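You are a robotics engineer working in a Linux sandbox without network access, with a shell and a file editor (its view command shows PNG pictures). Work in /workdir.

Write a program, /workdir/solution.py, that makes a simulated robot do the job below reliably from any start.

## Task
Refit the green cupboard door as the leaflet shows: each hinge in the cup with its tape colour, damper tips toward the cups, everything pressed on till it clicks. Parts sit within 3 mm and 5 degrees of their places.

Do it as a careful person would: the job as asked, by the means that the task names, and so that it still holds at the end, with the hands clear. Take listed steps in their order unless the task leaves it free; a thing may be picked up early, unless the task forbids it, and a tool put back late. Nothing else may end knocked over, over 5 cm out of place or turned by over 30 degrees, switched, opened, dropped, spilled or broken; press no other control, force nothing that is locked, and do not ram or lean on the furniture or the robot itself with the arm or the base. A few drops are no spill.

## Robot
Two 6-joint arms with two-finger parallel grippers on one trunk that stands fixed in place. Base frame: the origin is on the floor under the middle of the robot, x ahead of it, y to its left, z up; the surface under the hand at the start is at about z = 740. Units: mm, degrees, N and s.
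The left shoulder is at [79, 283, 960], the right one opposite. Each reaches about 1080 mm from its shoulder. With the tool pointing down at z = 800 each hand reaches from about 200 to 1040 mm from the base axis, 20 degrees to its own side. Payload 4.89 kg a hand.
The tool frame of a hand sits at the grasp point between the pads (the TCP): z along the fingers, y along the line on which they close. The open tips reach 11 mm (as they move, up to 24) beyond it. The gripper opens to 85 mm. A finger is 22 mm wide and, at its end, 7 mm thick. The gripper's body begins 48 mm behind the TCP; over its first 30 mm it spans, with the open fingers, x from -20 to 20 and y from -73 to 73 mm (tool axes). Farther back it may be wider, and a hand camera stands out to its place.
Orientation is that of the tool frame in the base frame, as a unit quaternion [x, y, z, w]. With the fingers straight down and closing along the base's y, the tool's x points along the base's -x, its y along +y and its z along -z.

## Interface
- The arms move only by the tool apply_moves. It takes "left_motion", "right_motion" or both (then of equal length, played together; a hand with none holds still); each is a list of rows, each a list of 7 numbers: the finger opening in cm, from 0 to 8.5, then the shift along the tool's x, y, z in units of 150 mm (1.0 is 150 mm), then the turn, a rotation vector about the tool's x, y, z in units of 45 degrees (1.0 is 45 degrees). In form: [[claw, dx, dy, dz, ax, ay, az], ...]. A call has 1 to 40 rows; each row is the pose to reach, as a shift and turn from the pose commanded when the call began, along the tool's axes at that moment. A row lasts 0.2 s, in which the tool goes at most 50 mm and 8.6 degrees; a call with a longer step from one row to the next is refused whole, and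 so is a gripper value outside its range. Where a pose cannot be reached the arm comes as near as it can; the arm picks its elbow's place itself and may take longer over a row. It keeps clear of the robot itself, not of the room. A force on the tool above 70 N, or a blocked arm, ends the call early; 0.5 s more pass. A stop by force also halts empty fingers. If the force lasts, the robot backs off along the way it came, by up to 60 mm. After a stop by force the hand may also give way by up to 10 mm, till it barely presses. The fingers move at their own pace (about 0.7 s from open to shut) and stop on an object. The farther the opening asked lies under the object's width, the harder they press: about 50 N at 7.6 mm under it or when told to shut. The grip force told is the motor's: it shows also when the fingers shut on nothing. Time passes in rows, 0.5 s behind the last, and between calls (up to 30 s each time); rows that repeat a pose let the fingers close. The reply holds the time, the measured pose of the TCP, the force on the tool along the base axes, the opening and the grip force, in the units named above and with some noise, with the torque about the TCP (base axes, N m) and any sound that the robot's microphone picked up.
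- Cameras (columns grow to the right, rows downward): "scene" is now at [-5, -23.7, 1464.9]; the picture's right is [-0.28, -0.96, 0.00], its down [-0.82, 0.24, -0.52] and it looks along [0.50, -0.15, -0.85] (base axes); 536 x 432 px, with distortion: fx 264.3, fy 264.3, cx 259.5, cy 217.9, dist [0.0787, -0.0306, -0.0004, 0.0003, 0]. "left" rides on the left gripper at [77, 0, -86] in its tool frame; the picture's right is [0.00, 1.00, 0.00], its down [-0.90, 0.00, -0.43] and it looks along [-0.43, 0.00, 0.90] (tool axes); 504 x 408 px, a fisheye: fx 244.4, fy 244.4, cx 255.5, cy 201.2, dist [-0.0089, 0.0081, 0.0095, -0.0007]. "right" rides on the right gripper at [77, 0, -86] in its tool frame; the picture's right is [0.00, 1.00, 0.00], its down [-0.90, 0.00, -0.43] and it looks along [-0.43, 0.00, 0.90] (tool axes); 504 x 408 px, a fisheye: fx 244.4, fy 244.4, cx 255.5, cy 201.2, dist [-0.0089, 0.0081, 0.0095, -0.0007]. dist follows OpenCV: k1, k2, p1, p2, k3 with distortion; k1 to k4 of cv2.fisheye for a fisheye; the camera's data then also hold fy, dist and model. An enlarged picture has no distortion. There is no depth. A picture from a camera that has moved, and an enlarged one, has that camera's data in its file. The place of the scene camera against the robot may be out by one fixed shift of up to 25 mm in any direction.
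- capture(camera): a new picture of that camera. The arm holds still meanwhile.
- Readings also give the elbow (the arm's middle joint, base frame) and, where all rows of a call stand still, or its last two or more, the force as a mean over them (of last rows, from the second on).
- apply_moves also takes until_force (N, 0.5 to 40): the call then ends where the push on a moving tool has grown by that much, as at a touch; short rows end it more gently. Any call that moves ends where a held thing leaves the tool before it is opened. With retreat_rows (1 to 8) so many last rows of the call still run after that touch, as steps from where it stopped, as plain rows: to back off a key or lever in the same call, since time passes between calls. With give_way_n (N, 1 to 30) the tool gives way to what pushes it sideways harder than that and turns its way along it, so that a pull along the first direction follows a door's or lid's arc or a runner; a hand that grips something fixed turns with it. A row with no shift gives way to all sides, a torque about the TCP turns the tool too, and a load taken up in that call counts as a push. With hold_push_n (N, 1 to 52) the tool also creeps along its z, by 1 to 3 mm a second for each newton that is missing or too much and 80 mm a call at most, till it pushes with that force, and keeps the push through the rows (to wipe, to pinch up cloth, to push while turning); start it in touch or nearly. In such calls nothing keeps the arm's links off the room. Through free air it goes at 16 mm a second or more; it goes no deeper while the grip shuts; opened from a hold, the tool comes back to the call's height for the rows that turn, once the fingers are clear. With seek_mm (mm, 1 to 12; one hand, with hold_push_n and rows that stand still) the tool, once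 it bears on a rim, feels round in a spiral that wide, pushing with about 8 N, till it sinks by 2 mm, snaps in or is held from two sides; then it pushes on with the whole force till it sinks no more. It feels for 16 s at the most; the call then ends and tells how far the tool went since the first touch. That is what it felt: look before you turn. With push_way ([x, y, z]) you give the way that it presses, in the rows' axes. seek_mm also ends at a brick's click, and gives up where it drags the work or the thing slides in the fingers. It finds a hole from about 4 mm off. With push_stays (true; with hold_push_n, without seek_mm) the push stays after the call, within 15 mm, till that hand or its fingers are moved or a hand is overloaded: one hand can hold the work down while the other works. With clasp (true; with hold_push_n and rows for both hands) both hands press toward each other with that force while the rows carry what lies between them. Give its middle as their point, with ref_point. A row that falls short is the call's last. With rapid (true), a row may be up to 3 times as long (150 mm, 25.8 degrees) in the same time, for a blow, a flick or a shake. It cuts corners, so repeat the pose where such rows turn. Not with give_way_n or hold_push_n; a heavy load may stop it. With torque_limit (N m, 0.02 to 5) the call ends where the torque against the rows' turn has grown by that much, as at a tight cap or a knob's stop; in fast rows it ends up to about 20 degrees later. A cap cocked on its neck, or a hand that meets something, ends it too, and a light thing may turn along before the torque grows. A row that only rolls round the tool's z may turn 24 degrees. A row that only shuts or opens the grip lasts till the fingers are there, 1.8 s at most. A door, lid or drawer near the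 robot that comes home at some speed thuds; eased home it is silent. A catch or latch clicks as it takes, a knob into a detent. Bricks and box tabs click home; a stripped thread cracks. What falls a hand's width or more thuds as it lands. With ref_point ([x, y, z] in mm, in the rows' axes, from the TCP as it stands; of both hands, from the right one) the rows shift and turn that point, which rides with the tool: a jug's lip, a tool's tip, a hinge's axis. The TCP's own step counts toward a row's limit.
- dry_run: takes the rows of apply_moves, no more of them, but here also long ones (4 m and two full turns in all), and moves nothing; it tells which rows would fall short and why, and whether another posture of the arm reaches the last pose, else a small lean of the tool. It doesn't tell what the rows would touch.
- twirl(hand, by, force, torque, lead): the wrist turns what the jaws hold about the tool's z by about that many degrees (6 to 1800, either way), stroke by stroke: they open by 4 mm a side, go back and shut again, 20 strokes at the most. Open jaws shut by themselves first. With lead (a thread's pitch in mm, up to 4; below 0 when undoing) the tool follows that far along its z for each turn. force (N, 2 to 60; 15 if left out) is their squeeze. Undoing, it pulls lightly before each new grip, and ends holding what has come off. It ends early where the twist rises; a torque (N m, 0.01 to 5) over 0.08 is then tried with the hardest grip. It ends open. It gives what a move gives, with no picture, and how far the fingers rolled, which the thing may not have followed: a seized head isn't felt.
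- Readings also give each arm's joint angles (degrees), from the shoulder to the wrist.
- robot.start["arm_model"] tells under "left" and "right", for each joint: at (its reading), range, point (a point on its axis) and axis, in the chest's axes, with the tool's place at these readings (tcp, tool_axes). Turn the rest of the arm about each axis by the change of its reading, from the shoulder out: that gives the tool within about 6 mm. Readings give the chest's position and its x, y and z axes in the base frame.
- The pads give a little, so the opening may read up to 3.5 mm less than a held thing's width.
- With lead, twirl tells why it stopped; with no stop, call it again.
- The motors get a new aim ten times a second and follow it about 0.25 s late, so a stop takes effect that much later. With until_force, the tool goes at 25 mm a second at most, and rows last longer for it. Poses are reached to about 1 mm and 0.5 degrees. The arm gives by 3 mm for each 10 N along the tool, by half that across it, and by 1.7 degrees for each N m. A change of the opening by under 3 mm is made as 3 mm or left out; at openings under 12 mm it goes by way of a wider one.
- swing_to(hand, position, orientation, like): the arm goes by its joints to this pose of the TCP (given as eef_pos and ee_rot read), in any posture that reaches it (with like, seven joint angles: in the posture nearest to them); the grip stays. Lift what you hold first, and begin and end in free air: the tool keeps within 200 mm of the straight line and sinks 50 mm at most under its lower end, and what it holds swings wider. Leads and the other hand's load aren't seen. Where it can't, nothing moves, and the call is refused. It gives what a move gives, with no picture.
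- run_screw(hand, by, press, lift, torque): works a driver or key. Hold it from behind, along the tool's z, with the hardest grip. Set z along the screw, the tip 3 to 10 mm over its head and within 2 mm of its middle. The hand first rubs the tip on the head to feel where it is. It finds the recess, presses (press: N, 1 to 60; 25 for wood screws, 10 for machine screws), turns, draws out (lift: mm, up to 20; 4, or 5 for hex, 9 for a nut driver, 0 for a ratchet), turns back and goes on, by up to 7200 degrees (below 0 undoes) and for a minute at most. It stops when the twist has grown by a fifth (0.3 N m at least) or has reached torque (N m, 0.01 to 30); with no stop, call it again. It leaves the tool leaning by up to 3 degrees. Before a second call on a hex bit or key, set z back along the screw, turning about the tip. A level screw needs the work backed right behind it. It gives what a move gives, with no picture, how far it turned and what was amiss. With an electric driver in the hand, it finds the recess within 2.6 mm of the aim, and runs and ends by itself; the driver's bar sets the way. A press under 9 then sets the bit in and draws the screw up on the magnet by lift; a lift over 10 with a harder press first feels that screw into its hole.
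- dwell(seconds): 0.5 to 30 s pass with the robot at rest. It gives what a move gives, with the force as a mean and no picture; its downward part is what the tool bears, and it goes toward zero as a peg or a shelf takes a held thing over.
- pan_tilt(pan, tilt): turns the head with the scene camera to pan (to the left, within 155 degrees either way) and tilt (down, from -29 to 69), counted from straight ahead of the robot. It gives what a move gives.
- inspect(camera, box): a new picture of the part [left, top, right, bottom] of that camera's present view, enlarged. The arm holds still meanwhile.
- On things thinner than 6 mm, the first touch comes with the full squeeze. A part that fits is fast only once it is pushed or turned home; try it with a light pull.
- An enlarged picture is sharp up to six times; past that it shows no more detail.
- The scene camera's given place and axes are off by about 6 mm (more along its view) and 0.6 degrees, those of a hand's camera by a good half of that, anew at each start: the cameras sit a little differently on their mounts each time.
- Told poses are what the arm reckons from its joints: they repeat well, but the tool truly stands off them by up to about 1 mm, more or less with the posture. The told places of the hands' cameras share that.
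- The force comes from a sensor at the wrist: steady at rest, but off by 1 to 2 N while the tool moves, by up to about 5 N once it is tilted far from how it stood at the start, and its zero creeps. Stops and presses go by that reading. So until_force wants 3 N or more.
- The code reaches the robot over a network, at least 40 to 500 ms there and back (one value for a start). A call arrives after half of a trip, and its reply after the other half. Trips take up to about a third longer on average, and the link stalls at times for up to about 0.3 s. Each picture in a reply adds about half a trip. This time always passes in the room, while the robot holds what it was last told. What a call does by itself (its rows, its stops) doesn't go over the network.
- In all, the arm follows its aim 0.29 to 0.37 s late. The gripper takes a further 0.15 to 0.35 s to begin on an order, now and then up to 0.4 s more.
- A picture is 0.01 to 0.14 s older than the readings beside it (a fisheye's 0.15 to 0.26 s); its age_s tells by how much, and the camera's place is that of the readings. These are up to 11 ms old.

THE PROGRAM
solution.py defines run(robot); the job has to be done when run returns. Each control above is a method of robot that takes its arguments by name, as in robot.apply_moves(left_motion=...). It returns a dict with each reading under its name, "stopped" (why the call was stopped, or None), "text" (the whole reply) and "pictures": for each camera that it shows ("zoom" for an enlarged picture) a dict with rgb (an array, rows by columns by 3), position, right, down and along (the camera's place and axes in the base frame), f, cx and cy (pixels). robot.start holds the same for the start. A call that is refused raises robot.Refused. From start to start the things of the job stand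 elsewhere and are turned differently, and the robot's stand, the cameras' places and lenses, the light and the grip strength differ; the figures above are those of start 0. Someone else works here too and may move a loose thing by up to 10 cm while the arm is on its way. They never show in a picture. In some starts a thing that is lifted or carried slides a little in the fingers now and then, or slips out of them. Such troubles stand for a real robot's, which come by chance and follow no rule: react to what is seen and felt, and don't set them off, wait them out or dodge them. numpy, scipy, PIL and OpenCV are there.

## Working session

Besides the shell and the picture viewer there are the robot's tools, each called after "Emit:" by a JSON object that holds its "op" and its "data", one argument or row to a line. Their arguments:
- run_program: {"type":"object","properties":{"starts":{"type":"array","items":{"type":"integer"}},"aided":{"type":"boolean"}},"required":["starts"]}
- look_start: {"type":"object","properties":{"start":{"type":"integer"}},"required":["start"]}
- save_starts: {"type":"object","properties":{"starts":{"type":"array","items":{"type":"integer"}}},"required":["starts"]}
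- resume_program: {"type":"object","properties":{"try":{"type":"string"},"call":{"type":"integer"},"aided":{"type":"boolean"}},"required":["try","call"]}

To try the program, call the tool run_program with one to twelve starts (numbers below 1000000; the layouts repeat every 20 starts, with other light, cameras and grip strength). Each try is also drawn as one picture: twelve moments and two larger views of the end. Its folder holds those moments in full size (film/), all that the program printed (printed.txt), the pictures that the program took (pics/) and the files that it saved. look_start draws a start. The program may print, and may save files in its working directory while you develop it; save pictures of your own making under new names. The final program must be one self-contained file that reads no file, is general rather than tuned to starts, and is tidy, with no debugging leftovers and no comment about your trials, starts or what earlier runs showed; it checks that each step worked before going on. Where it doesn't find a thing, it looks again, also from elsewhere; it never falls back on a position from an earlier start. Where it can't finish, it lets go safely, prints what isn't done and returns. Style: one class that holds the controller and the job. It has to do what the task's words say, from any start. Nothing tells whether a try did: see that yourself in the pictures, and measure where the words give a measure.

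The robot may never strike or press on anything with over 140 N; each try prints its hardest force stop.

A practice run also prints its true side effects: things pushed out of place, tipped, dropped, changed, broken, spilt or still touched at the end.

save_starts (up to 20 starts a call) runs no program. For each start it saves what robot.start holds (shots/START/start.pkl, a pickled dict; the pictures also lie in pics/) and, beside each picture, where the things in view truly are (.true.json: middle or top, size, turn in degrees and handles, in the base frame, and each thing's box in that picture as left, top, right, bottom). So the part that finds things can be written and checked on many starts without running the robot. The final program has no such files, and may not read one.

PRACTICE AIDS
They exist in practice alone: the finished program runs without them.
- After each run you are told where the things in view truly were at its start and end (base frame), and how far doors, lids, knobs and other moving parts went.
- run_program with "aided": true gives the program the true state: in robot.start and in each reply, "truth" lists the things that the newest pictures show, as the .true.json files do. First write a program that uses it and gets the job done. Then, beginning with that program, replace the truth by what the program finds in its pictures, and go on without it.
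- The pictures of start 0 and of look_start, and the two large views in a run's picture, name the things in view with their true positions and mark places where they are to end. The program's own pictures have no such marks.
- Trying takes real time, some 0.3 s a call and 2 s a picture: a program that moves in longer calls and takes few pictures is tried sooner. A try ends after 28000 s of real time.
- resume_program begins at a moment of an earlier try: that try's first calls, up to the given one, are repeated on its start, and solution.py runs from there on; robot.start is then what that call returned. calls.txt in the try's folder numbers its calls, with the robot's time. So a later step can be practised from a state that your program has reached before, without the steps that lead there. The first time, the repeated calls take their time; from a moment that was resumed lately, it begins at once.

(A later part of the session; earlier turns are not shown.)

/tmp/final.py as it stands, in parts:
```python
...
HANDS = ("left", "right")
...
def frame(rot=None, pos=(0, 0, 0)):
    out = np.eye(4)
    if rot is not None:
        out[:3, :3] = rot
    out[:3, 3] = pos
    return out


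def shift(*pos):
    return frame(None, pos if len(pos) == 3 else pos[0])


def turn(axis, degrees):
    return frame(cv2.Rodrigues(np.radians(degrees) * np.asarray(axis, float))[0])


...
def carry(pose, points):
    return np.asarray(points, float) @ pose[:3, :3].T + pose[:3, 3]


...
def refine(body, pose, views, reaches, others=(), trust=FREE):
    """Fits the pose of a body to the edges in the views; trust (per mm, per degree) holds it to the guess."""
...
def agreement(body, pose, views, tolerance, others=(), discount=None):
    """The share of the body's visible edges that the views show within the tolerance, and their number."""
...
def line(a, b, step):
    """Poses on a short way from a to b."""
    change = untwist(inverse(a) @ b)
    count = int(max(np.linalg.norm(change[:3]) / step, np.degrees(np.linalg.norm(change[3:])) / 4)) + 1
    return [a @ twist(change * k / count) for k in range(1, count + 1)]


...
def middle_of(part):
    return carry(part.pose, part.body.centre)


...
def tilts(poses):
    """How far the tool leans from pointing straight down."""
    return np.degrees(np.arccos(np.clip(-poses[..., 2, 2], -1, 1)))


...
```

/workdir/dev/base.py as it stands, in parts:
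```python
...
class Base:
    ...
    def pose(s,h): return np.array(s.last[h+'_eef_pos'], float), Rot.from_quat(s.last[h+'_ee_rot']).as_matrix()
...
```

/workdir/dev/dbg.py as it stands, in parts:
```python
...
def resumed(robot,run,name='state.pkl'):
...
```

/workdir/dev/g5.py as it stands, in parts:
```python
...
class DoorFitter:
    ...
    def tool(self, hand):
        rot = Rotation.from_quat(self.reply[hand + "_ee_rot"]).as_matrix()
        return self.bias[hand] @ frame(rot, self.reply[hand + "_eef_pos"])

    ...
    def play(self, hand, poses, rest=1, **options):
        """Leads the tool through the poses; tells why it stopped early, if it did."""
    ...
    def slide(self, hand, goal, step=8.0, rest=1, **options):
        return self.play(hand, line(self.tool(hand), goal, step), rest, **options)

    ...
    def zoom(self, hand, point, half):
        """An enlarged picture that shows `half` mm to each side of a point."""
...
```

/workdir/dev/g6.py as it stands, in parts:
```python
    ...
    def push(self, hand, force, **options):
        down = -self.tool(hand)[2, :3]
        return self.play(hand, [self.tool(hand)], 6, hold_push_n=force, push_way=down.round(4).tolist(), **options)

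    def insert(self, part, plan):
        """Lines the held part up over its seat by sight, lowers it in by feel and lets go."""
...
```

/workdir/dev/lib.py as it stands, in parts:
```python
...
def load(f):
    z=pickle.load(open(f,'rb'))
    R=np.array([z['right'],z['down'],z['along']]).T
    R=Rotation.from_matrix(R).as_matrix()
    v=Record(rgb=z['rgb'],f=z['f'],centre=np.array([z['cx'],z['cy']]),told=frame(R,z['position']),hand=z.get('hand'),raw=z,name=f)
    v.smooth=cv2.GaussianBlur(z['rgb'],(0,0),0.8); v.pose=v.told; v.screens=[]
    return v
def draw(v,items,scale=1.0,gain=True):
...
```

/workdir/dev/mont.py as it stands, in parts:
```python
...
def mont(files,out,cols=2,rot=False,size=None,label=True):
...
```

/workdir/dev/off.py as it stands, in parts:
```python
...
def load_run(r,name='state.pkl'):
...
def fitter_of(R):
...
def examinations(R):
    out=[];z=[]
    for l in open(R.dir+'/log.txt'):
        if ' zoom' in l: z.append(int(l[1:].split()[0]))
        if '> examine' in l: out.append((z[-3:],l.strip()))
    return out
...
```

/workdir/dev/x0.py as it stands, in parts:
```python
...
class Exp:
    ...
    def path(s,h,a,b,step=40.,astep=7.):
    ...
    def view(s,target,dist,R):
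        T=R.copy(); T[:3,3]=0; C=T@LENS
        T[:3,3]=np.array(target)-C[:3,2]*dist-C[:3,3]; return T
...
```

```bash
cd /workdir; ls runs/030_start64/pics | tail -14 | tr '\n' ' '; python3 - <<'E'
import glob,sys,cv2,numpy as np
sys.path.insert(0,'dev'); from mont import mont
fs=sorted(glob.glob('runs/030_start64/pics/*_zoom.png'))[-6:]
mont([(255*(cv2.imread(f)/255.)**0.7).astype(np.uint8) for f in fs],'/tmp/m.png',3,size=500)
E
```

```text
340_zoom.json 340_zoom.png 343_zoom.json 343_zoom.png 345_zoom.json 345_zoom.png 347_zoom.json 347_zoom.png 349_zoom.json 349_zoom.png 351_zoom.json 351_zoom.png 
```

View /tmp/m.png

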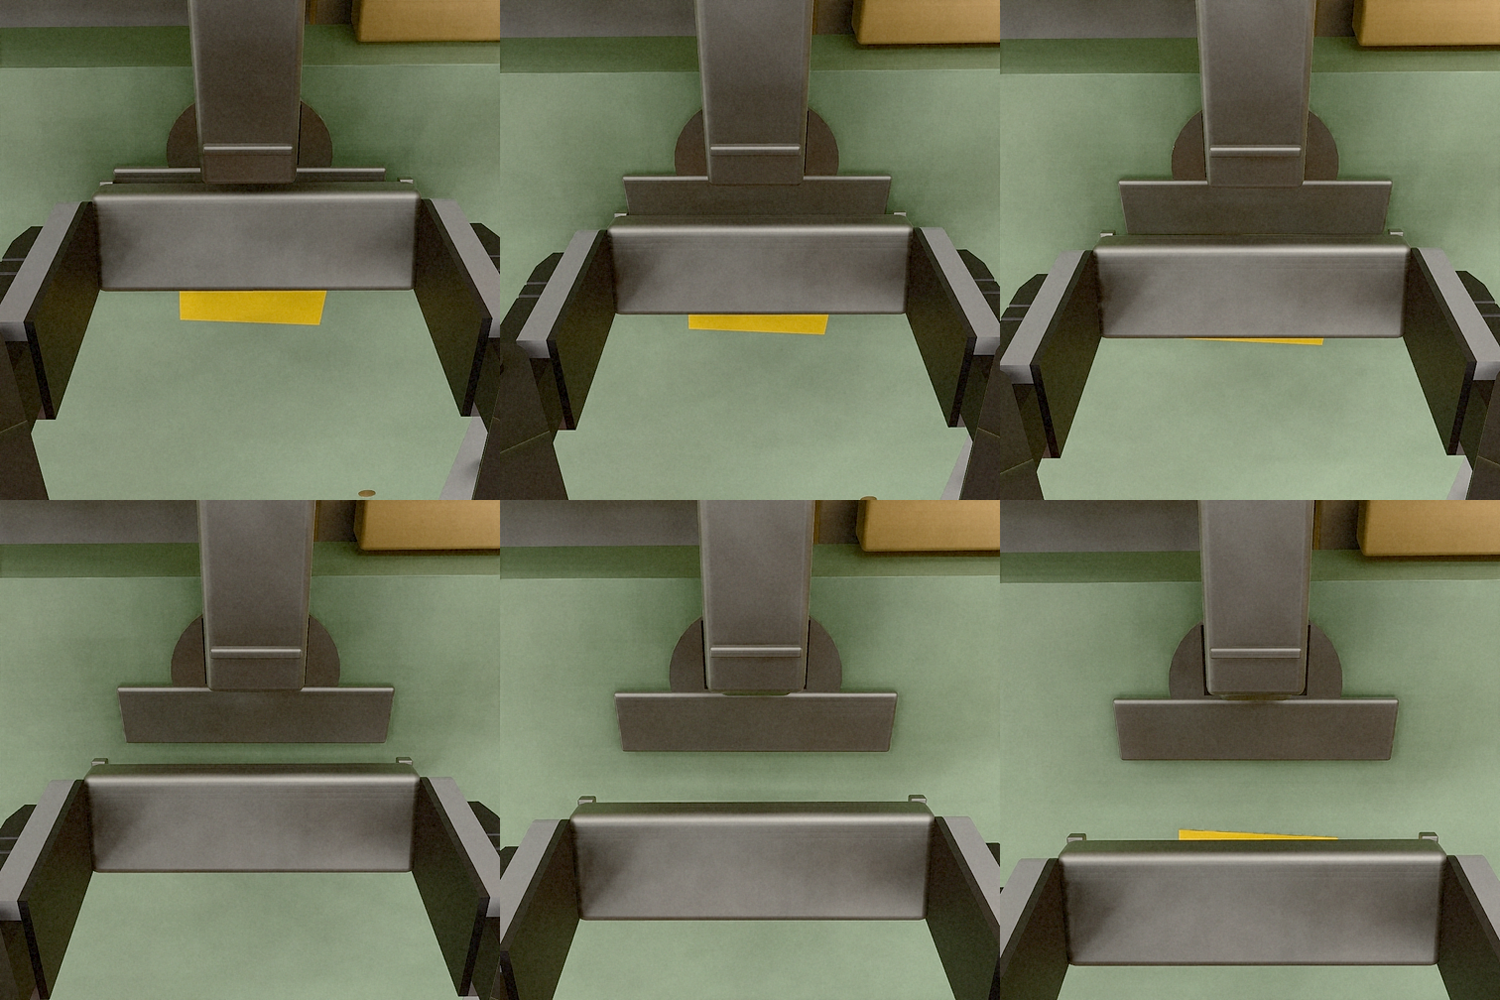

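```bash
cd /workdir; grep -h 'plan flange' runs/029_start64/log.txt | head -1; cat > dev/e6.py <<'E'
def run(robot):
    e=resumed(robot,'029_start64','state282.pkl')
    try:
        h='left'; e.opening[h]=62; e.active=h
        T=e.tool(h).copy(); print('tilt',tilts(T),T[:3,2],e.reply['left_joint angles'],e.reply['left_elbow'])
        for dy in (0,2.5,-2.5):
            for dx in ((0,-1,-2,-4,-8,-12,1.5) if dy==0 else (-1.5,-8)):
                e.slide(h,shift(0,0,T[2,3]+6-e.tool(h)[2,3])@e.tool(h),4,2)
                e.slide(h,shift(dx,dy,5)@T,4,3)
                s=e.slide(h,shift(dx,dy,-14)@T,1.2,2,until_force=7)
                a=(e.tool(h)-T)[:3,3]
                e.push(h,8)
                print(dx,dy,a.round(1),(e.tool(h)-T)[:3,3].round(1),np.array(e.reply[h+'_ft_force']),np.array(e.reply[h+'_wrist_torque']),e.clicks)
        e.slide(h,shift(0,0,20)@e.tool(h),4,2)
    except Exception: print(traceback.format_exc()[-300:])
E
dev/b e6
```

```text
  > plan flange cover -1 True up0 cost 1.59 l w70 open82 tilt 14/10 tip [-0.5  0.   3.1] [1215s]
built
```

Emit:
{"op": "resume_program", "data": {
  "try": "029_start64",
  "call": 300
}}

```text
start 64: the program ran to its end; ended at 628 s after 45 calls; force stops 0; side effects: kd flange1 is still touched; picture: runs/031_start64/film.png
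truly, at the start (base frame, mm): blue taped hinge middle [542.0, 52.0, 761.0], turned 88.0 degrees; yellow taped hinge middle [449.0, -581.0, 758.0], turned 176.0 degrees; flange cover middle [281.0, 68.0, 745.0], turned 115.0 degrees; flange cover middle [309.0, -461.0, 754.0], turned -96.0 degrees; hinge damper middle [431.0, 68.0, 762.0], turned 164.0 degrees; hinge damper middle [265.0, -336.0, 752.0], turned -18.0 degrees; arm cover middle [499.0, 166.0, 751.0], turned 50.0 degrees; arm cover middle [259.0, -500.0, 755.0], turned 64.0 degrees; door buffer middle [270.0, -80.0, 747.0], turned 109.0 degrees; door buffer middle [292.0, -400.0, 747.0], turned -160.0 degrees; green cupboard door middle [425.0, -180.0, 761.0], turned -90.0 degrees; leaflet middle [789.0, -218.0, 873.0], turned -96.0 degrees; fittings board middle [414.0, -502.0, 752.0], turned -91.0 degrees; fittings board middle [455.0, 105.0, 752.0], turned -90.0 degrees
truly, at the end (base frame, mm): blue taped hinge middle [557.0, -75.0, 776.0], turned -90.0 degrees; yellow taped hinge middle [558.0, -285.0, 776.0], turned -90.0 degrees; flange cover middle [281.0, 68.0, 745.0], turned 115.0 degrees; flange cover middle [492.0, -289.0, 799.0], turned -90.0 degrees; hinge damper middle [431.0, 68.0, 762.0], turned 164.0 degrees; hinge damper middle [265.0, -336.0, 752.0], turned -18.0 degrees; arm cover middle [499.0, 166.0, 751.0], turned 50.0 degrees; arm cover middle [259.0, -500.0, 755.0], turned 64.0 degrees; door buffer middle [270.0, -80.0, 747.0], turned 109.0 degrees; door buffer middle [292.0, -400.0, 747.0], turned -160.0 degrees; green cupboard door middle [425.0, -180.0, 761.0], turned -90.0 degrees; fittings board middle [414.0, -502.0, 752.0], turned -91.0 degrees; leaflet middle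 [789.0, -218.0, 873.0], turned -96.0 degrees; fittings board middle [455.0, 105.0, 752.0], turned -90.0 degrees
tilt 10.450728111701348 [-0.18  0.01 -0.98] [46.5, 61.6, 0.0, 44.7, 98.8, 82.7, -134.2] [311.9, 144.0, 1161.7]
0 0 [0.1 0.  0. ] [ 0.1 -0.1 -0.2] [-1.1  0.6  7.7] [0.23 0.02 0.04] 2
-1 0 [-1.4  0.4  0. ] [-1.4  0.3 -0.2] [-1.   1.4  7.7] [0.2  0.06 0.06] 2
-2 0 [-1.8 -0.4  0. ] [-1.7 -0.3  0. ] [-0.7  0.7  8.2] [0.25 0.04 0.05] 2
-4 0 [-4.  -0.7  0. ] [-3.9 -0.6  0. ] [-0.9 -1.5  7.8] [0.19 0.06 0.06] 2
-8 0 [-7.4  0.2 -0.1] [-7.6  0.3  0. ] [2.  0.5 7.1] [ 0.15  0.04 -0.01] 2
-12 0 [-11.9  -0.4  -0.1] [-12.   -0.5  -0.3] [0.  0.2 8.2] [0.22 0.11 0.04] 2
1.5 0 [ 1.6  0.6 -2.1] [ 1.7  0.5 -2.3] [-0.2  0.8  7.7] [0.21 0.09 0.04] 2
-1.5 2.5 [-1.5  2.3 -0.3] [-1.5  2.6 -0.5] [-1.1  3.4  8. ] [-0.27  0.14 -0.04] 2
-8 2.5 [-7.6  2.6 -0.5] [-7.5  2.7 -0.6] [-1.4  3.6  7.8] [-0.24  0.13 -0.05] 2
-1.5 -2.5 [-1.4 -2.3 -0.1] [-1.4 -2.5 -0.3] [-0.3  0.7  7.4] [0.22 0.1  0.05] 2
-8 -2.5 [-7.6 -2.1  0. ] [-7.6 -2.3 -0.2] [-1.   1.4  8.1] [0.18 0.01 0.07] 2
```

```bash
cd /workdir; cat > dev/e6.py <<'E'
def run(robot):
    e=resumed(robot,'029_start64','state282.pkl')
    try:
        h='left'; e.opening[h]=62; e.active=h
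        T=e.tool(h).copy()
        F=lambda: np.array(e.reply[h+'_ft_force'])
        P=lambda: (e.tool(h)-T)[:3,3].round(1)
        down=(-T[2,:3]).round(4).tolist()
        for dy in (0,-1.2,2.2,3):
            e.slide(h,shift(0,0,T[2,3]+14-e.tool(h)[2,3])@e.tool(h),4,2); print('up',P(),F())
            e.slide(h,shift(0,dy,5)@T,4,3)
            s=e.slide(h,shift(0,dy,-14)@T,1.2,2,until_force=7)
            print('dy',dy,P(),F())
            for off in (1.3,-1.3,2.6,-2.6):
                if P()[2]<-6: break
                goal=shift(0,dy+off,P()[2])@T
                e.play(h,line(e.tool(h),goal,0.3),4,hold_push_n=8,push_way=down)
                print('   ',off,P(),F(),e.clicks,e.reply['stopped'])
        e.slide(h,shift(0,3,0)@e.tool(h),1,3); print('side',P(),F())
        for k in range(7):
            e.slide(h,shift(0,0,5)@e.tool(h),3,2); print('lift',P(),F())
    except Exception: print(traceback.format_exc()[-300:])
E
dev/b e6
```

```text
built
```

Emit:
{"op": "resume_program", "data": {
  "try": "029_start64",
  "call": 300
}}

```text
start 64: the program ran to its end; ended at 626 s after 36 calls; force stops 0; side effects: kd flange1 is still touched; picture: runs/032_start64/film.png
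truly, at the start (base frame, mm): blue taped hinge middle [542.0, 52.0, 761.0], turned 88.0 degrees; yellow taped hinge middle [449.0, -581.0, 758.0], turned 176.0 degrees; flange cover middle [281.0, 68.0, 745.0], turned 115.0 degrees; flange cover middle [309.0, -461.0, 754.0], turned -96.0 degrees; hinge damper middle [431.0, 68.0, 762.0], turned 164.0 degrees; hinge damper middle [265.0, -336.0, 752.0], turned -18.0 degrees; arm cover middle [499.0, 166.0, 751.0], turned 50.0 degrees; arm cover middle [259.0, -500.0, 755.0], turned 64.0 degrees; door buffer middle [270.0, -80.0, 747.0], turned 109.0 degrees; door buffer middle [292.0, -400.0, 747.0], turned -160.0 degrees; green cupboard door middle [425.0, -180.0, 761.0], turned -90.0 degrees; leaflet middle [789.0, -218.0, 873.0], turned -96.0 degrees; fittings board middle [414.0, -502.0, 752.0], turned -91.0 degrees; fittings board middle [455.0, 105.0, 752.0], turned -90.0 degrees
truly, at the end (base frame, mm): blue taped hinge middle [557.0, -76.0, 776.0], turned -90.0 degrees; yellow taped hinge middle [558.0, -286.0, 776.0], turned -90.0 degrees; flange cover middle [281.0, 68.0, 745.0], turned 115.0 degrees; flange cover middle [498.0, -281.0, 814.0], turned -90.0 degrees; hinge damper middle [431.0, 68.0, 762.0], turned 164.0 degrees; hinge damper middle [265.0, -336.0, 752.0], turned -18.0 degrees; arm cover middle [499.0, 166.0, 751.0], turned 50.0 degrees; arm cover middle [259.0, -500.0, 755.0], turned 64.0 degrees; door buffer middle [270.0, -80.0, 747.0], turned 109.0 degrees; door buffer middle [292.0, -400.0, 747.0], turned -160.0 degrees; green cupboard door middle [425.0, -181.0, 761.0], turned -90.0 degrees; fittings board middle [414.0, -502.0, 752.0], turned -91.0 degrees; leaflet middle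 [789.0, -218.0, 873.0], turned -96.0 degrees; fittings board middle [455.0, 105.0, 752.0], turned -90.0 degrees
up [ 0.   0.1 13.8] [ 0.4 -0.2 -0.8]
dy 0 [0.1 0.2 0.2] [0.5 0.1 1.9]
    1.3 [0.1 0.2 0.1] [-0.5 -2.1  6.7] 2 None
    -1.3 [0.1 0.1 0. ] [-0.7  0.8  6.9] 2 None
    2.6 [-0.1  0.4  0.3] [-1.3 -4.2  7.9] 2 None
    -2.6 [ 0.2 -0.1 -0.3] [-0.3  3.6  7.6] 2 None
up [ 0.1 -0.8 10. ] [ 0.3  0.1 -0.6]
dy -1.2 [ 0.3 -0.8 -0.1] [0.1 0.1 1. ]
    1.3 [ 0.3 -0.7 -0.1] [-0.3  1.   8.4] 2 None
    -1.3 [ 0.5 -1.  -0.1] [-0.3  5.9  8.6] 2 None
    2.6 [ 0.3 -0.7  0.3] [ 1.6 -2.9  8.1] 2 None
    -2.6 [ 0.4 -1.1 -0.2] [2.5 4.9 7.9] 2 None
up [-1.7 -2.8 10.7] [ 0.8  0.  -0.7]
dy 2.2 [ 0.6  2.5 -0.4] [0.2 0.4 1.1]
    1.3 [ 0.5  2.6 -0.7] [0.5 2.1 7.7] 2 None
    -1.3 [ 0.7  2.2 -0.3] [1.1 4.  6.7] 2 None
    2.6 [ 0.2  2.8 -0.6] [ 2.  -0.9  8.3] 2 None
    -2.6 [ 0.   1.7 -0.2] [0.4 5.3 8.6] 2 None
up [-2.   0.6 10.1] [ 0.5  0.2 -0.7]
dy 3 [ 0.5  3.1 -0.7] [0.2 0.9 1.7]
    1.3 [ 0.3  3.3 -1. ] [ 0.1 -0.1  8.2] 2 None
    -1.3 [ 0.3  2.8 -0.5] [1.1 1.7 7.6] 2 None
    2.6 [ 0.1  4.1 -1. ] [ 2.4 -4.   6.7] 2 None
    -2.6 [ 0.1  3.2 -0.4] [1.3 5.  8.8] 2 None
side [ 0.2  3.4 -0.6] [1.  0.  7.3]
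lift [-1.1  5.3  0.3] [ 1.3  0.5 -0.4]
lift [-1.   5.2  6.4] [ 1.2  0.7 -1. ]
lift [-0.9  5.1 11. ] [ 0.6  0.4 -1.2]
lift [-1.   5.3 15.7] [ 0.8  0.4 -0.8]
lift [-0.9  5.3 20.4] [ 0.8  0.5 -0.6]
lift [-1.   5.2 26. ] [ 1.2  0.5 -0.1]
lift [-0.9  5.2 30.7] [ 0.5  0.3 -0.7]
```

```bash
cd /workdir; cat > dev/e6.py <<'E'
def run(robot):
    e=resumed(robot,'029_start64','state282.pkl')
    try:
        h='left'; e.opening[h]=62; e.active=h
        T=e.tool(h).copy()
        F=lambda: np.array(e.reply[h+'_ft_force'])
        P=lambda: (e.tool(h)-T)[:3,3].round(1)
        for dy in (0.4,0.7,1.0,1.3,1.6,1.9,2.2,1.3):
            e.slide(h,shift(0,0,T[2,3]+5-e.tool(h)[2,3])@e.tool(h),4,2)
            e.slide(h,shift(0,dy,4)@T,3,2); a=P()
            s=e.slide(h,shift(0,dy,-14)@T,1.2,2,until_force=7)
            print('dy',dy,a,P(),F(),np.array(e.reply[h+'_wrist_torque']),e.clicks)
        e.slide(h,shift(-7,3.5,1)@e.tool(h),1,3); print('side',P(),F())
        for k in range(6):
            e.slide(h,shift(0,0,5)@e.tool(h),3,2); print('lift',P(),F())
    except Exception: print(traceback.format_exc()[-300:])
E
dev/b e6
```

```text
built
```

Emit:
{"op": "resume_program", "data": {
  "try": "029_start64",
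  "call": 300
}}

```text
start 64: the program ran to its end; ended at 594 s after 31 calls; force stops 0; side effects: kd flange1 is still touched; picture: runs/033_start64/film.png
truly, at the start (base frame, mm): blue taped hinge middle [542.0, 52.0, 761.0], turned 88.0 degrees; yellow taped hinge middle [449.0, -581.0, 758.0], turned 176.0 degrees; flange cover middle [281.0, 68.0, 745.0], turned 115.0 degrees; flange cover middle [309.0, -461.0, 754.0], turned -96.0 degrees; hinge damper middle [431.0, 68.0, 762.0], turned 164.0 degrees; hinge damper middle [265.0, -336.0, 752.0], turned -18.0 degrees; arm cover middle [499.0, 166.0, 751.0], turned 50.0 degrees; arm cover middle [259.0, -500.0, 755.0], turned 64.0 degrees; door buffer middle [270.0, -80.0, 747.0], turned 109.0 degrees; door buffer middle [292.0, -400.0, 747.0], turned -160.0 degrees; green cupboard door middle [425.0, -180.0, 761.0], turned -90.0 degrees; leaflet middle [789.0, -218.0, 873.0], turned -96.0 degrees; fittings board middle [414.0, -502.0, 752.0], turned -91.0 degrees; fittings board middle [455.0, 105.0, 752.0], turned -90.0 degrees
truly, at the end (base frame, mm): blue taped hinge middle [557.0, -74.0, 776.0], turned -90.0 degrees; yellow taped hinge middle [558.0, -284.0, 776.0], turned -90.0 degrees; flange cover middle [281.0, 68.0, 745.0], turned 115.0 degrees; flange cover middle [492.0, -282.0, 810.0], turned -90.0 degrees; hinge damper middle [431.0, 68.0, 762.0], turned 164.0 degrees; hinge damper middle [265.0, -336.0, 752.0], turned -18.0 degrees; arm cover middle [499.0, 166.0, 751.0], turned 50.0 degrees; arm cover middle [259.0, -500.0, 755.0], turned 64.0 degrees; door buffer middle [270.0, -80.0, 747.0], turned 109.0 degrees; door buffer middle [292.0, -400.0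, 747.0], turned -160.0 degrees; green cupboard door middle [425.0, -179.0, 761.0], turned -90.0 degrees; fittings board middle [414.0, -502.0, 752.0], turned -91.0 degrees; leaflet middle [789.0, -218.0, 873.0], turned -96.0 degrees; fittings board middle [455.0, 105.0, 752.0], turned -90.0 degrees
dy 0.4 [-0.1  0.2  4.8] [ 0.   0.6 -2. ] [ 1.3 -0.2  0.4] [-0.02  0.14  0.  ] 2
dy 0.7 [0.2 0.6 4.6] [ 0.3  0.6 -2.1] [ 0.4 -0.1  0.2] [-0.03  0.01 -0.01] 2
dy 1.0 [0.3 0.8 4.6] [-0.2  0.9 -2.2] [0.7 0.  0.6] [-0.05  0.05 -0.01] 2
dy 1.3 [-0.5  1.6  4.7] [ 0.5  1.4 -2.4] [ 0.6 -0.1  0.6] [-0.03  0.03  0.  ] 2
dy 1.6 [-0.6  1.5  4.3] [-0.8  1.4 -2.1] [0.8 0.3 0.4] [-0.09  0.07  0.02] 2
dy 1.9 [0.3 1.3 4. ] [ 0.3  1.5 -1.9] [0.1 0.5 0.8] [-0.08  0.01  0.02] 2
dy 2.2 [-0.2  2.   4.1] [-0.3  1.7 -2. ] [0.3 0.1 0.4] [-0.05  0.01  0.01] 2
dy 1.3 [-0.1  1.3  3.8] [-0.2  1.3 -2.3] [0.5 0.8 0.4] [-0.07  0.04  0.01] 2
side [-6.2  3.2 -1.7] [ 2.6 -4.4 -1.9]
lift [-6.4  5.2  3.8] [ 0.7  0.1 -0.5]
lift [-6.8  4.5  8.7] [-0.1  0.6 -0.8]
lift [-6.7  4.4 13.3] [ 0.3  0.2 -1.1]
lift [-6.6  4.6 18.5] [ 1.2  0.5 -1.1]
lift [-6.9  4.5 24. ] [ 0.2  0.2 -0.7]
lift [-6.8  4.6 28.6] [ 0.3  0.3 -0.7]
```

```bash
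cd /workdir; cat > dev/e6.py <<'E'
def run(robot):
    e=resumed(robot,'029_start64','state282.pkl')
    try:
        h='left'; e.opening[h]=62; e.active=h
        T=e.tool(h).copy()
        F=lambda: np.array(e.reply[h+'_ft_force'])
        P=lambda: (e.tool(h)-T)[:3,3].round(1)
        def tr(tag):
            r=robot.capture(camera=h)
            print(tag,np.array(e.reply[h+'_eef_pos']),F(),[(t['name'][:6],t.get('middle')) for t in r['truth'] if t['name'][:6] in('flange','yellow') ],e.clicks)
        print(e.bias[h][:3,3])
        tr('touch')
        e.slide(h,shift(0,0,5)@T,4,2); tr('up')
        e.slide(h,shift(0,1.2,4)@T,3,2)
        e.slide(h,shift(0,1.2,-14)@T,1.2,2,until_force=7); tr('second'); e.zoom(h,np.array([501.7,-284.5,778]),50)
        e.push(h,12); tr('12N')
        e.push(h,25); tr('25N'); e.zoom(h,np.array([501.7,-284.5,778]),50)
    except Exception: print(traceback.format_exc()[-300:])
E
dev/b e6
```

```text
built
```

Emit:
{"op": "resume_program", "data": {
  "try": "029_start64",
  "call": 300,
  "aided": true
}}

```text
start 64: the program ran to its end; ended at 549 s after 12 calls; force stops 0; side effects: kd flange1 is still touched; kd flange1 does not stay where it was left; picture: runs/034_start64/film.png
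truly, at the start (base frame, mm): blue taped hinge middle [542.0, 52.0, 761.0], turned 88.0 degrees; yellow taped hinge middle [449.0, -581.0, 758.0], turned 176.0 degrees; flange cover middle [281.0, 68.0, 745.0], turned 115.0 degrees; flange cover middle [309.0, -461.0, 754.0], turned -96.0 degrees; hinge damper middle [431.0, 68.0, 762.0], turned 164.0 degrees; hinge damper middle [265.0, -336.0, 752.0], turned -18.0 degrees; arm cover middle [499.0, 166.0, 751.0], turned 50.0 degrees; arm cover middle [259.0, -500.0, 755.0], turned 64.0 degrees; door buffer middle [270.0, -80.0, 747.0], turned 109.0 degrees; door buffer middle [292.0, -400.0, 747.0], turned -160.0 degrees; green cupboard door middle [425.0, -180.0, 761.0], turned -90.0 degrees; leaflet middle [789.0, -218.0, 873.0], turned -96.0 degrees; fittings board middle [414.0, -502.0, 752.0], turned -91.0 degrees; fittings board middle [455.0, 105.0, 752.0], turned -90.0 degrees
truly, at the end (base frame, mm): blue taped hinge middle [557.0, -75.0, 776.0], turned -90.0 degrees; yellow taped hinge middle [558.0, -285.0, 776.0], turned -90.0 degrees; flange cover middle [281.0, 68.0, 745.0], turned 115.0 degrees; flange cover middle [499.0, -285.0, 780.0], turned -90.0 degrees; hinge damper middle [431.0, 68.0, 762.0], turned 164.0 degrees; hinge damper middle [265.0, -336.0, 752.0], turned -18.0 degrees; arm cover middle [499.0, 166.0, 751.0], turned 50.0 degrees; arm cover middle [259.0, -500.0, 755.0], turned 64.0 degrees; door buffer middle [270.0, -80.0, 747.0], turned 109.0 degrees; door buffer middle [292.0, -400.0, 747.0], turned -160.0 degrees; green cupboard door middle [425.0, -180.0, 761.0], turned -90.0 degrees; fittings board middle [414.0, -502.0, 752.0], turned -91.0 degrees; leaflet middle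 [789.0, -218.0, 873.0], turned -96.0 degrees; fittings board middle [455.0, 105.0, 752.0], turned -90.0 degrees
[0. 0. 0.]
touch [ 503.4 -286.3  800.1] [ 0.5 -0.1  1.3] [('yellow', None), ('flange', None), ('flange', None)] 2
up [ 503.4 -286.2  804.9] [ 0.7  0.4 -0.7] [('yellow', None), ('flange', None), ('flange', None)] 2
second [ 503.8 -285.2  798. ] [0.4 0.1 1.3] [('yellow', None), ('flange', None), ('flange', None)] 2
12N [ 504.  -285.5  797.7] [-2.2  4.  16.6] [('yellow', None), ('flange', None), ('flange', None)] 2
25N [ 503.  -285.4  795.7] [-5.9  3.  24. ] [('yellow', None), ('flange', None), ('flange', None)] 2
```

```bash
cd /workdir; ls runs/034_start64/pics | tail -22 | tr '\n' ' '; python3 - <<'E'
import glob,sys,cv2,numpy as np,json
for f in sorted(glob.glob('runs/034_start64/pics/*true*'))[-5:]:
    print(f,[ {k:v for k,v in t.items() if k!='box'} for t in json.load(open(f)) if 'flange' in t['name']][:2])
sys.path.insert(0,'dev'); from mont import mont
fs=sorted(glob.glob('runs/034_start64/pics/*_zoom.png'))[-2:]
mont([(255*(cv2.imread(f)/255.)**0.7).astype(np.uint8) for f in fs],'/tmp/m.png',2,size=700)
E
dev/o <<'EOF'
R=load_run('029_start64'); e=fitter_of(load_run('029_start64','state282.pkl'))
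print(e.door[:3,3],e.floor,{h:deg(e.bias[h]) for h in HANDS},{h:deg(e.lens_error[h]) for h in HANDS})
for p in e.parts: print(p.body.name,p.side,p.pose[:3,3],middle_of(p))
EOF
grep -v '^#' runs/029_start64/log.txt | head -12 | cut -c1-200
```

```text
341_left.json 341_left.png 343_left.json 343_left.png 346_left.json 346_left.png 347_zoom.json 347_zoom.png 349_left.json 349_left.png 351_left.json 351_left.png 352_zoom.json 352_zoom.png [ 424.85 -180.31  770.71] 739.7066203000816 {'left': array([0., 0., 0., 0., 0., 0.]), 'right': array([-0.49, -1.09,  0.1 ,  0.  ,  0.  ,  0.  ])} {'left': array([-0.58,  1.14, -0.93, -0.41, -0.05,  0.35]), 'right': array([ 0.41,  0.34,  3.94, -0.04, -0.07, -0.05])}
flange cover None [280.05  67.75 739.25] [280.05  67.75 744.58]
damper None [428.81  61.59 750.05] [430.4   67.14 762.1 ]
arm cover None [496.53 163.91 745.89] [498.34 166.08 751.94]
hinge 1 [511.71 -74.95 771.47] [557.28 -74.95 775.83]
arm cover None [ 262.7  -500.91  749.41] [ 259.23 -500.87  755.11]
damper None [ 266.78 -331.51  739.87] [ 265.05 -337.02  751.92]
flange cover None [ 311.06 -462.43  753.26] [ 308.92 -461.93  758.12]
hinge -1 [ 512.17 -285.07  771.69] [ 557.73 -285.41  776.05]
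buffer None [269.12 -78.28 746.56] [269.71 -80.02 746.56]
buffer None [ 290.54 -401.45  747.1 ] [ 292.26 -400.85  747.09]
  > calibrated left 6 [-0.58  1.14 -0.93 -0.41 -0.05  0.35] [ 424.85 -180.31  770.71] 0.09 [1.03 1.01 0.96] [97s]
  > calibrated right 6 [ 0.41  0.34  3.94 -0.04 -0.07 -0.05] [ 425.35 -179.22  770.61] -0.00 [1.03 1.   0.96] [161s]
  > STATE 56 [161s]
  > outline 0.53 [ 30. 286. -21.] 0.00 [242s]
  > outline 0.52 [ -10. -322.  -21.] -1.50 [243s]
  > outline 0.59 [268. -40. -31.] -6.00 [243s]
  > outline 0.27 [ 240. -678.  -31.] 0.00 [244s]
  > outline 0.57 [-186.  410.  -31.] 0.00 [245s]
  > hint [270.85 -80.31 751.71] (buffer 0.49 9.84) [246s]
  > hint [ 290.85 -404.31  751.71] (flange cover 0.44 3.44) [248s]
  > hint [582.85  47.69 751.71] (hinge 0.65 91.80) [251s]
  > hint [ 262.85 -348.31  751.71] (arm cover 0.55 16.95) [253s]
```

View /tmp/m.png

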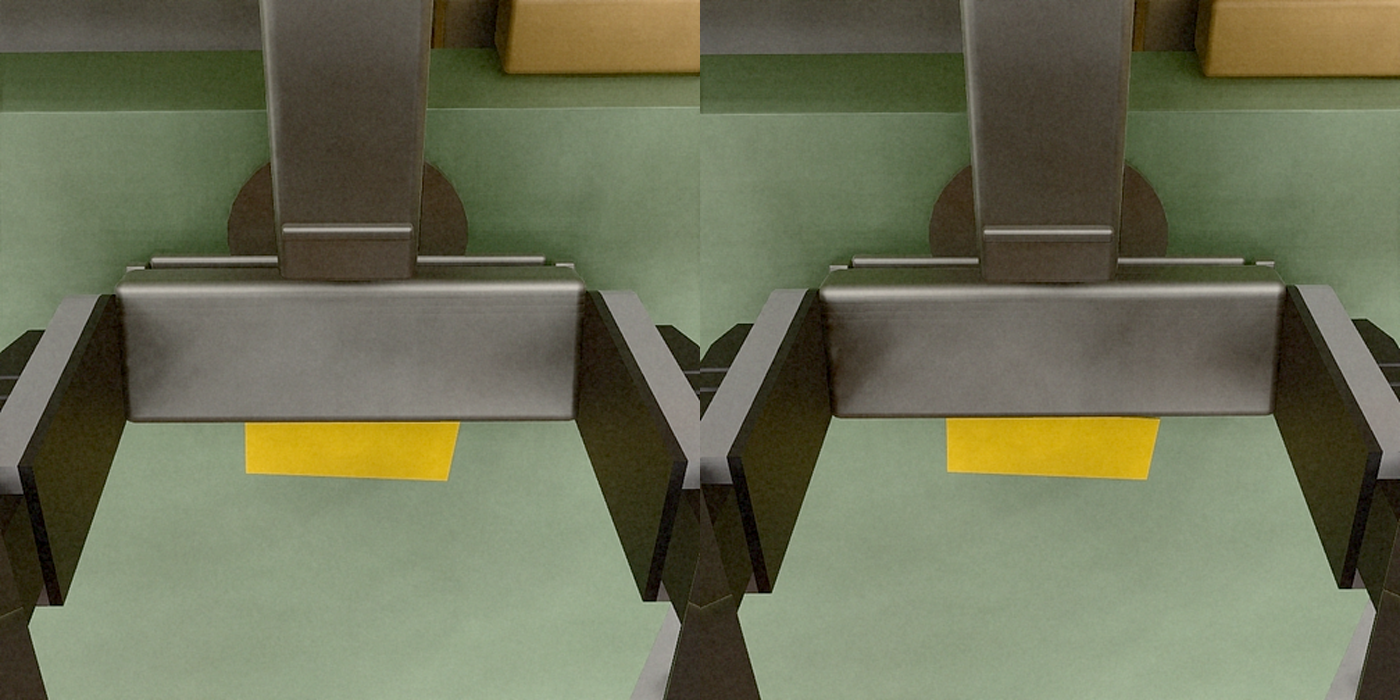

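```bash
cd /workdir; grep 'examine.*flange' runs/029_start64/log.txt | cut -c1-170; dev/o <<'EOF'
R=load_run('029_start64'); e=fitter_of(load_run('029_start64','state282.pkl'))
p=[p for p in e.parts if p.body is FLANGE_COVER][1]
print(p.pose)
ex=[z for z,l in examinations(R) if 'flange' in l and '-461' in l]
print(ex)
ims=[draw(R.view(n),[(p.body,p.pose)],1.0) for n in ex[0]+[288]]
v=R.view(296); 
pose=shift(501.68,-284.2,797.75)@shift(-p.body.centre)
for a in range(-40,41,5):
    g=shift(501.68,-284.2,797.75)@turn(Y,a)@shift(-p.body.centre)
    q=refine(p.body,g,[v],(3,2,1.3,0.8,0.5),trust=(0.1,0.1,0.1,3,0.2,3))
    print(a,agreement(p.body,q,[v],0.35),agreement(p.body,q,[v],0.2)[0],carry(q,p.body.centre),deg(frame(q[:3,:3]))[3:])
    if a==0: ims.append(draw(v,[(p.body,q)],1.0))
    if a==25: ims.append(draw(v,[(p.body,q)],1.0))
mont(ims,'/tmp/m.png',3)
EOF
```

```text
  > examine left [279.38  66.4  747.  ] (flange cover 0.72 42.30 [280.05  67.75 744.58] 0.00) [346s]
  > examine right [ 307.67 -461.06  754.58] (flange cover 0.58 25.75 [ 308.92 -461.93  758.12] 24.32) [565s]
  > examine right [ 482.2  -276.6   804.02] (flange cover 0.78 48.00 [ 464.47 -271.27  775.65] 2.00) [1497s]
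[[   0.91    0.1    -0.4   311.06]
 [  -0.06    0.99    0.09 -462.43]
 [   0.41   -0.06    0.91  753.26]
 [   0.      0.      0.      1.  ]]
[[164, 167, 171]]
-40 (np.float64(0.2736560049932159), np.float64(139.5)) 0.2297159191852734 [ 503.15 -283.9   798.98] [ -0.01 -40.91  -0.  ]
-35 (np.float64(0.3183699753807279), np.float64(127.5)) 0.2639275854430939 [ 504.01 -284.68  799.34] [ -0.01 -33.42  -0.  ]
-30 (np.float64(0.46310781012637314), np.float64(115.5)) 0.394862401776896 [ 501.82 -283.87  800.05] [ -0.04 -24.39  -0.03]
-25 (np.float64(0.6607014663486618), np.float64(108.5)) 0.5846642352740573 [ 512.7  -280.05  807.44] [ -0.   -17.13  -0.01]
-20 (np.float64(0.6794622235682289), np.float64(106.5)) 0.6197507862706514 [ 508.87 -281.03  803.89] [ -0.03 -14.1   -0.02]
-15 (np.float64(0.68854064188196), np.float64(106.5)) 0.6266340458722918 [ 505.17 -282.44  800.44] [ -0.04 -11.1   -0.03]
-10 (np.float64(0.7155942859089961), np.float64(111.5)) 0.6641528609716328 [ 500.78 -284.06  796.35] [-0.04 -7.41 -0.03]
-5 (np.float64(0.7513937699940857), np.float64(102.5)) 0.7206062570627672 [ 501.39 -283.72  797.51] [-0.05 -4.53 -0.04]
0 (np.float64(0.7399345891920842), np.float64(114.5)) 0.692141111285461 [ 500.05 -284.19  795.65] [-0.05  1.55 -0.04]
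5 (np.float64(0.7447376721226018), np.float64(114.5)) 0.6824144353810865 [ 498.53 -284.12  794.25] [-0.05  3.67 -0.04]
10 (np.float64(0.7621548378286954), np.float64(104.5)) 0.6946058350339385 [ 496.19 -284.4   792.08] [-0.04  6.98 -0.03]
15 (np.float64(0.7308275792698892), np.float64(113.5)) 0.6370601074430092 [ 494.51 -284.45  790.54] [-0.02  9.82 -0.02]
20 (np.float64(0.6471892946755093), np.float64(111.5)) 0.49198468188842104 [ 493.18 -284.81  789.35] [ 0.02 13.24  0.02]
25 (np.float64(0.8439221290326967), np.float64(101.5)) 0.7976566003558947 [ 499.78 -285.    793.84] [-0.03 24.72 -0.04]
30 (np.float64(0.7298420287774744), np.float64(101.5)) 0.6852929048470479 [ 499.09 -284.82  793.22] [-0.04 29.85 -0.05]
35 (np.float64(0.7522335106618), np.float64(99.5)) 0.7048781731095473 [ 499.02 -284.92  793.22] [-0.03 35.16 -0.05]
40 (np.float64(0.8006287534496368), np.float64(96.5)) 0.7386054167755293 [ 499.46 -285.55  793.7 ] [-0.03 40.11 -0.05]
```

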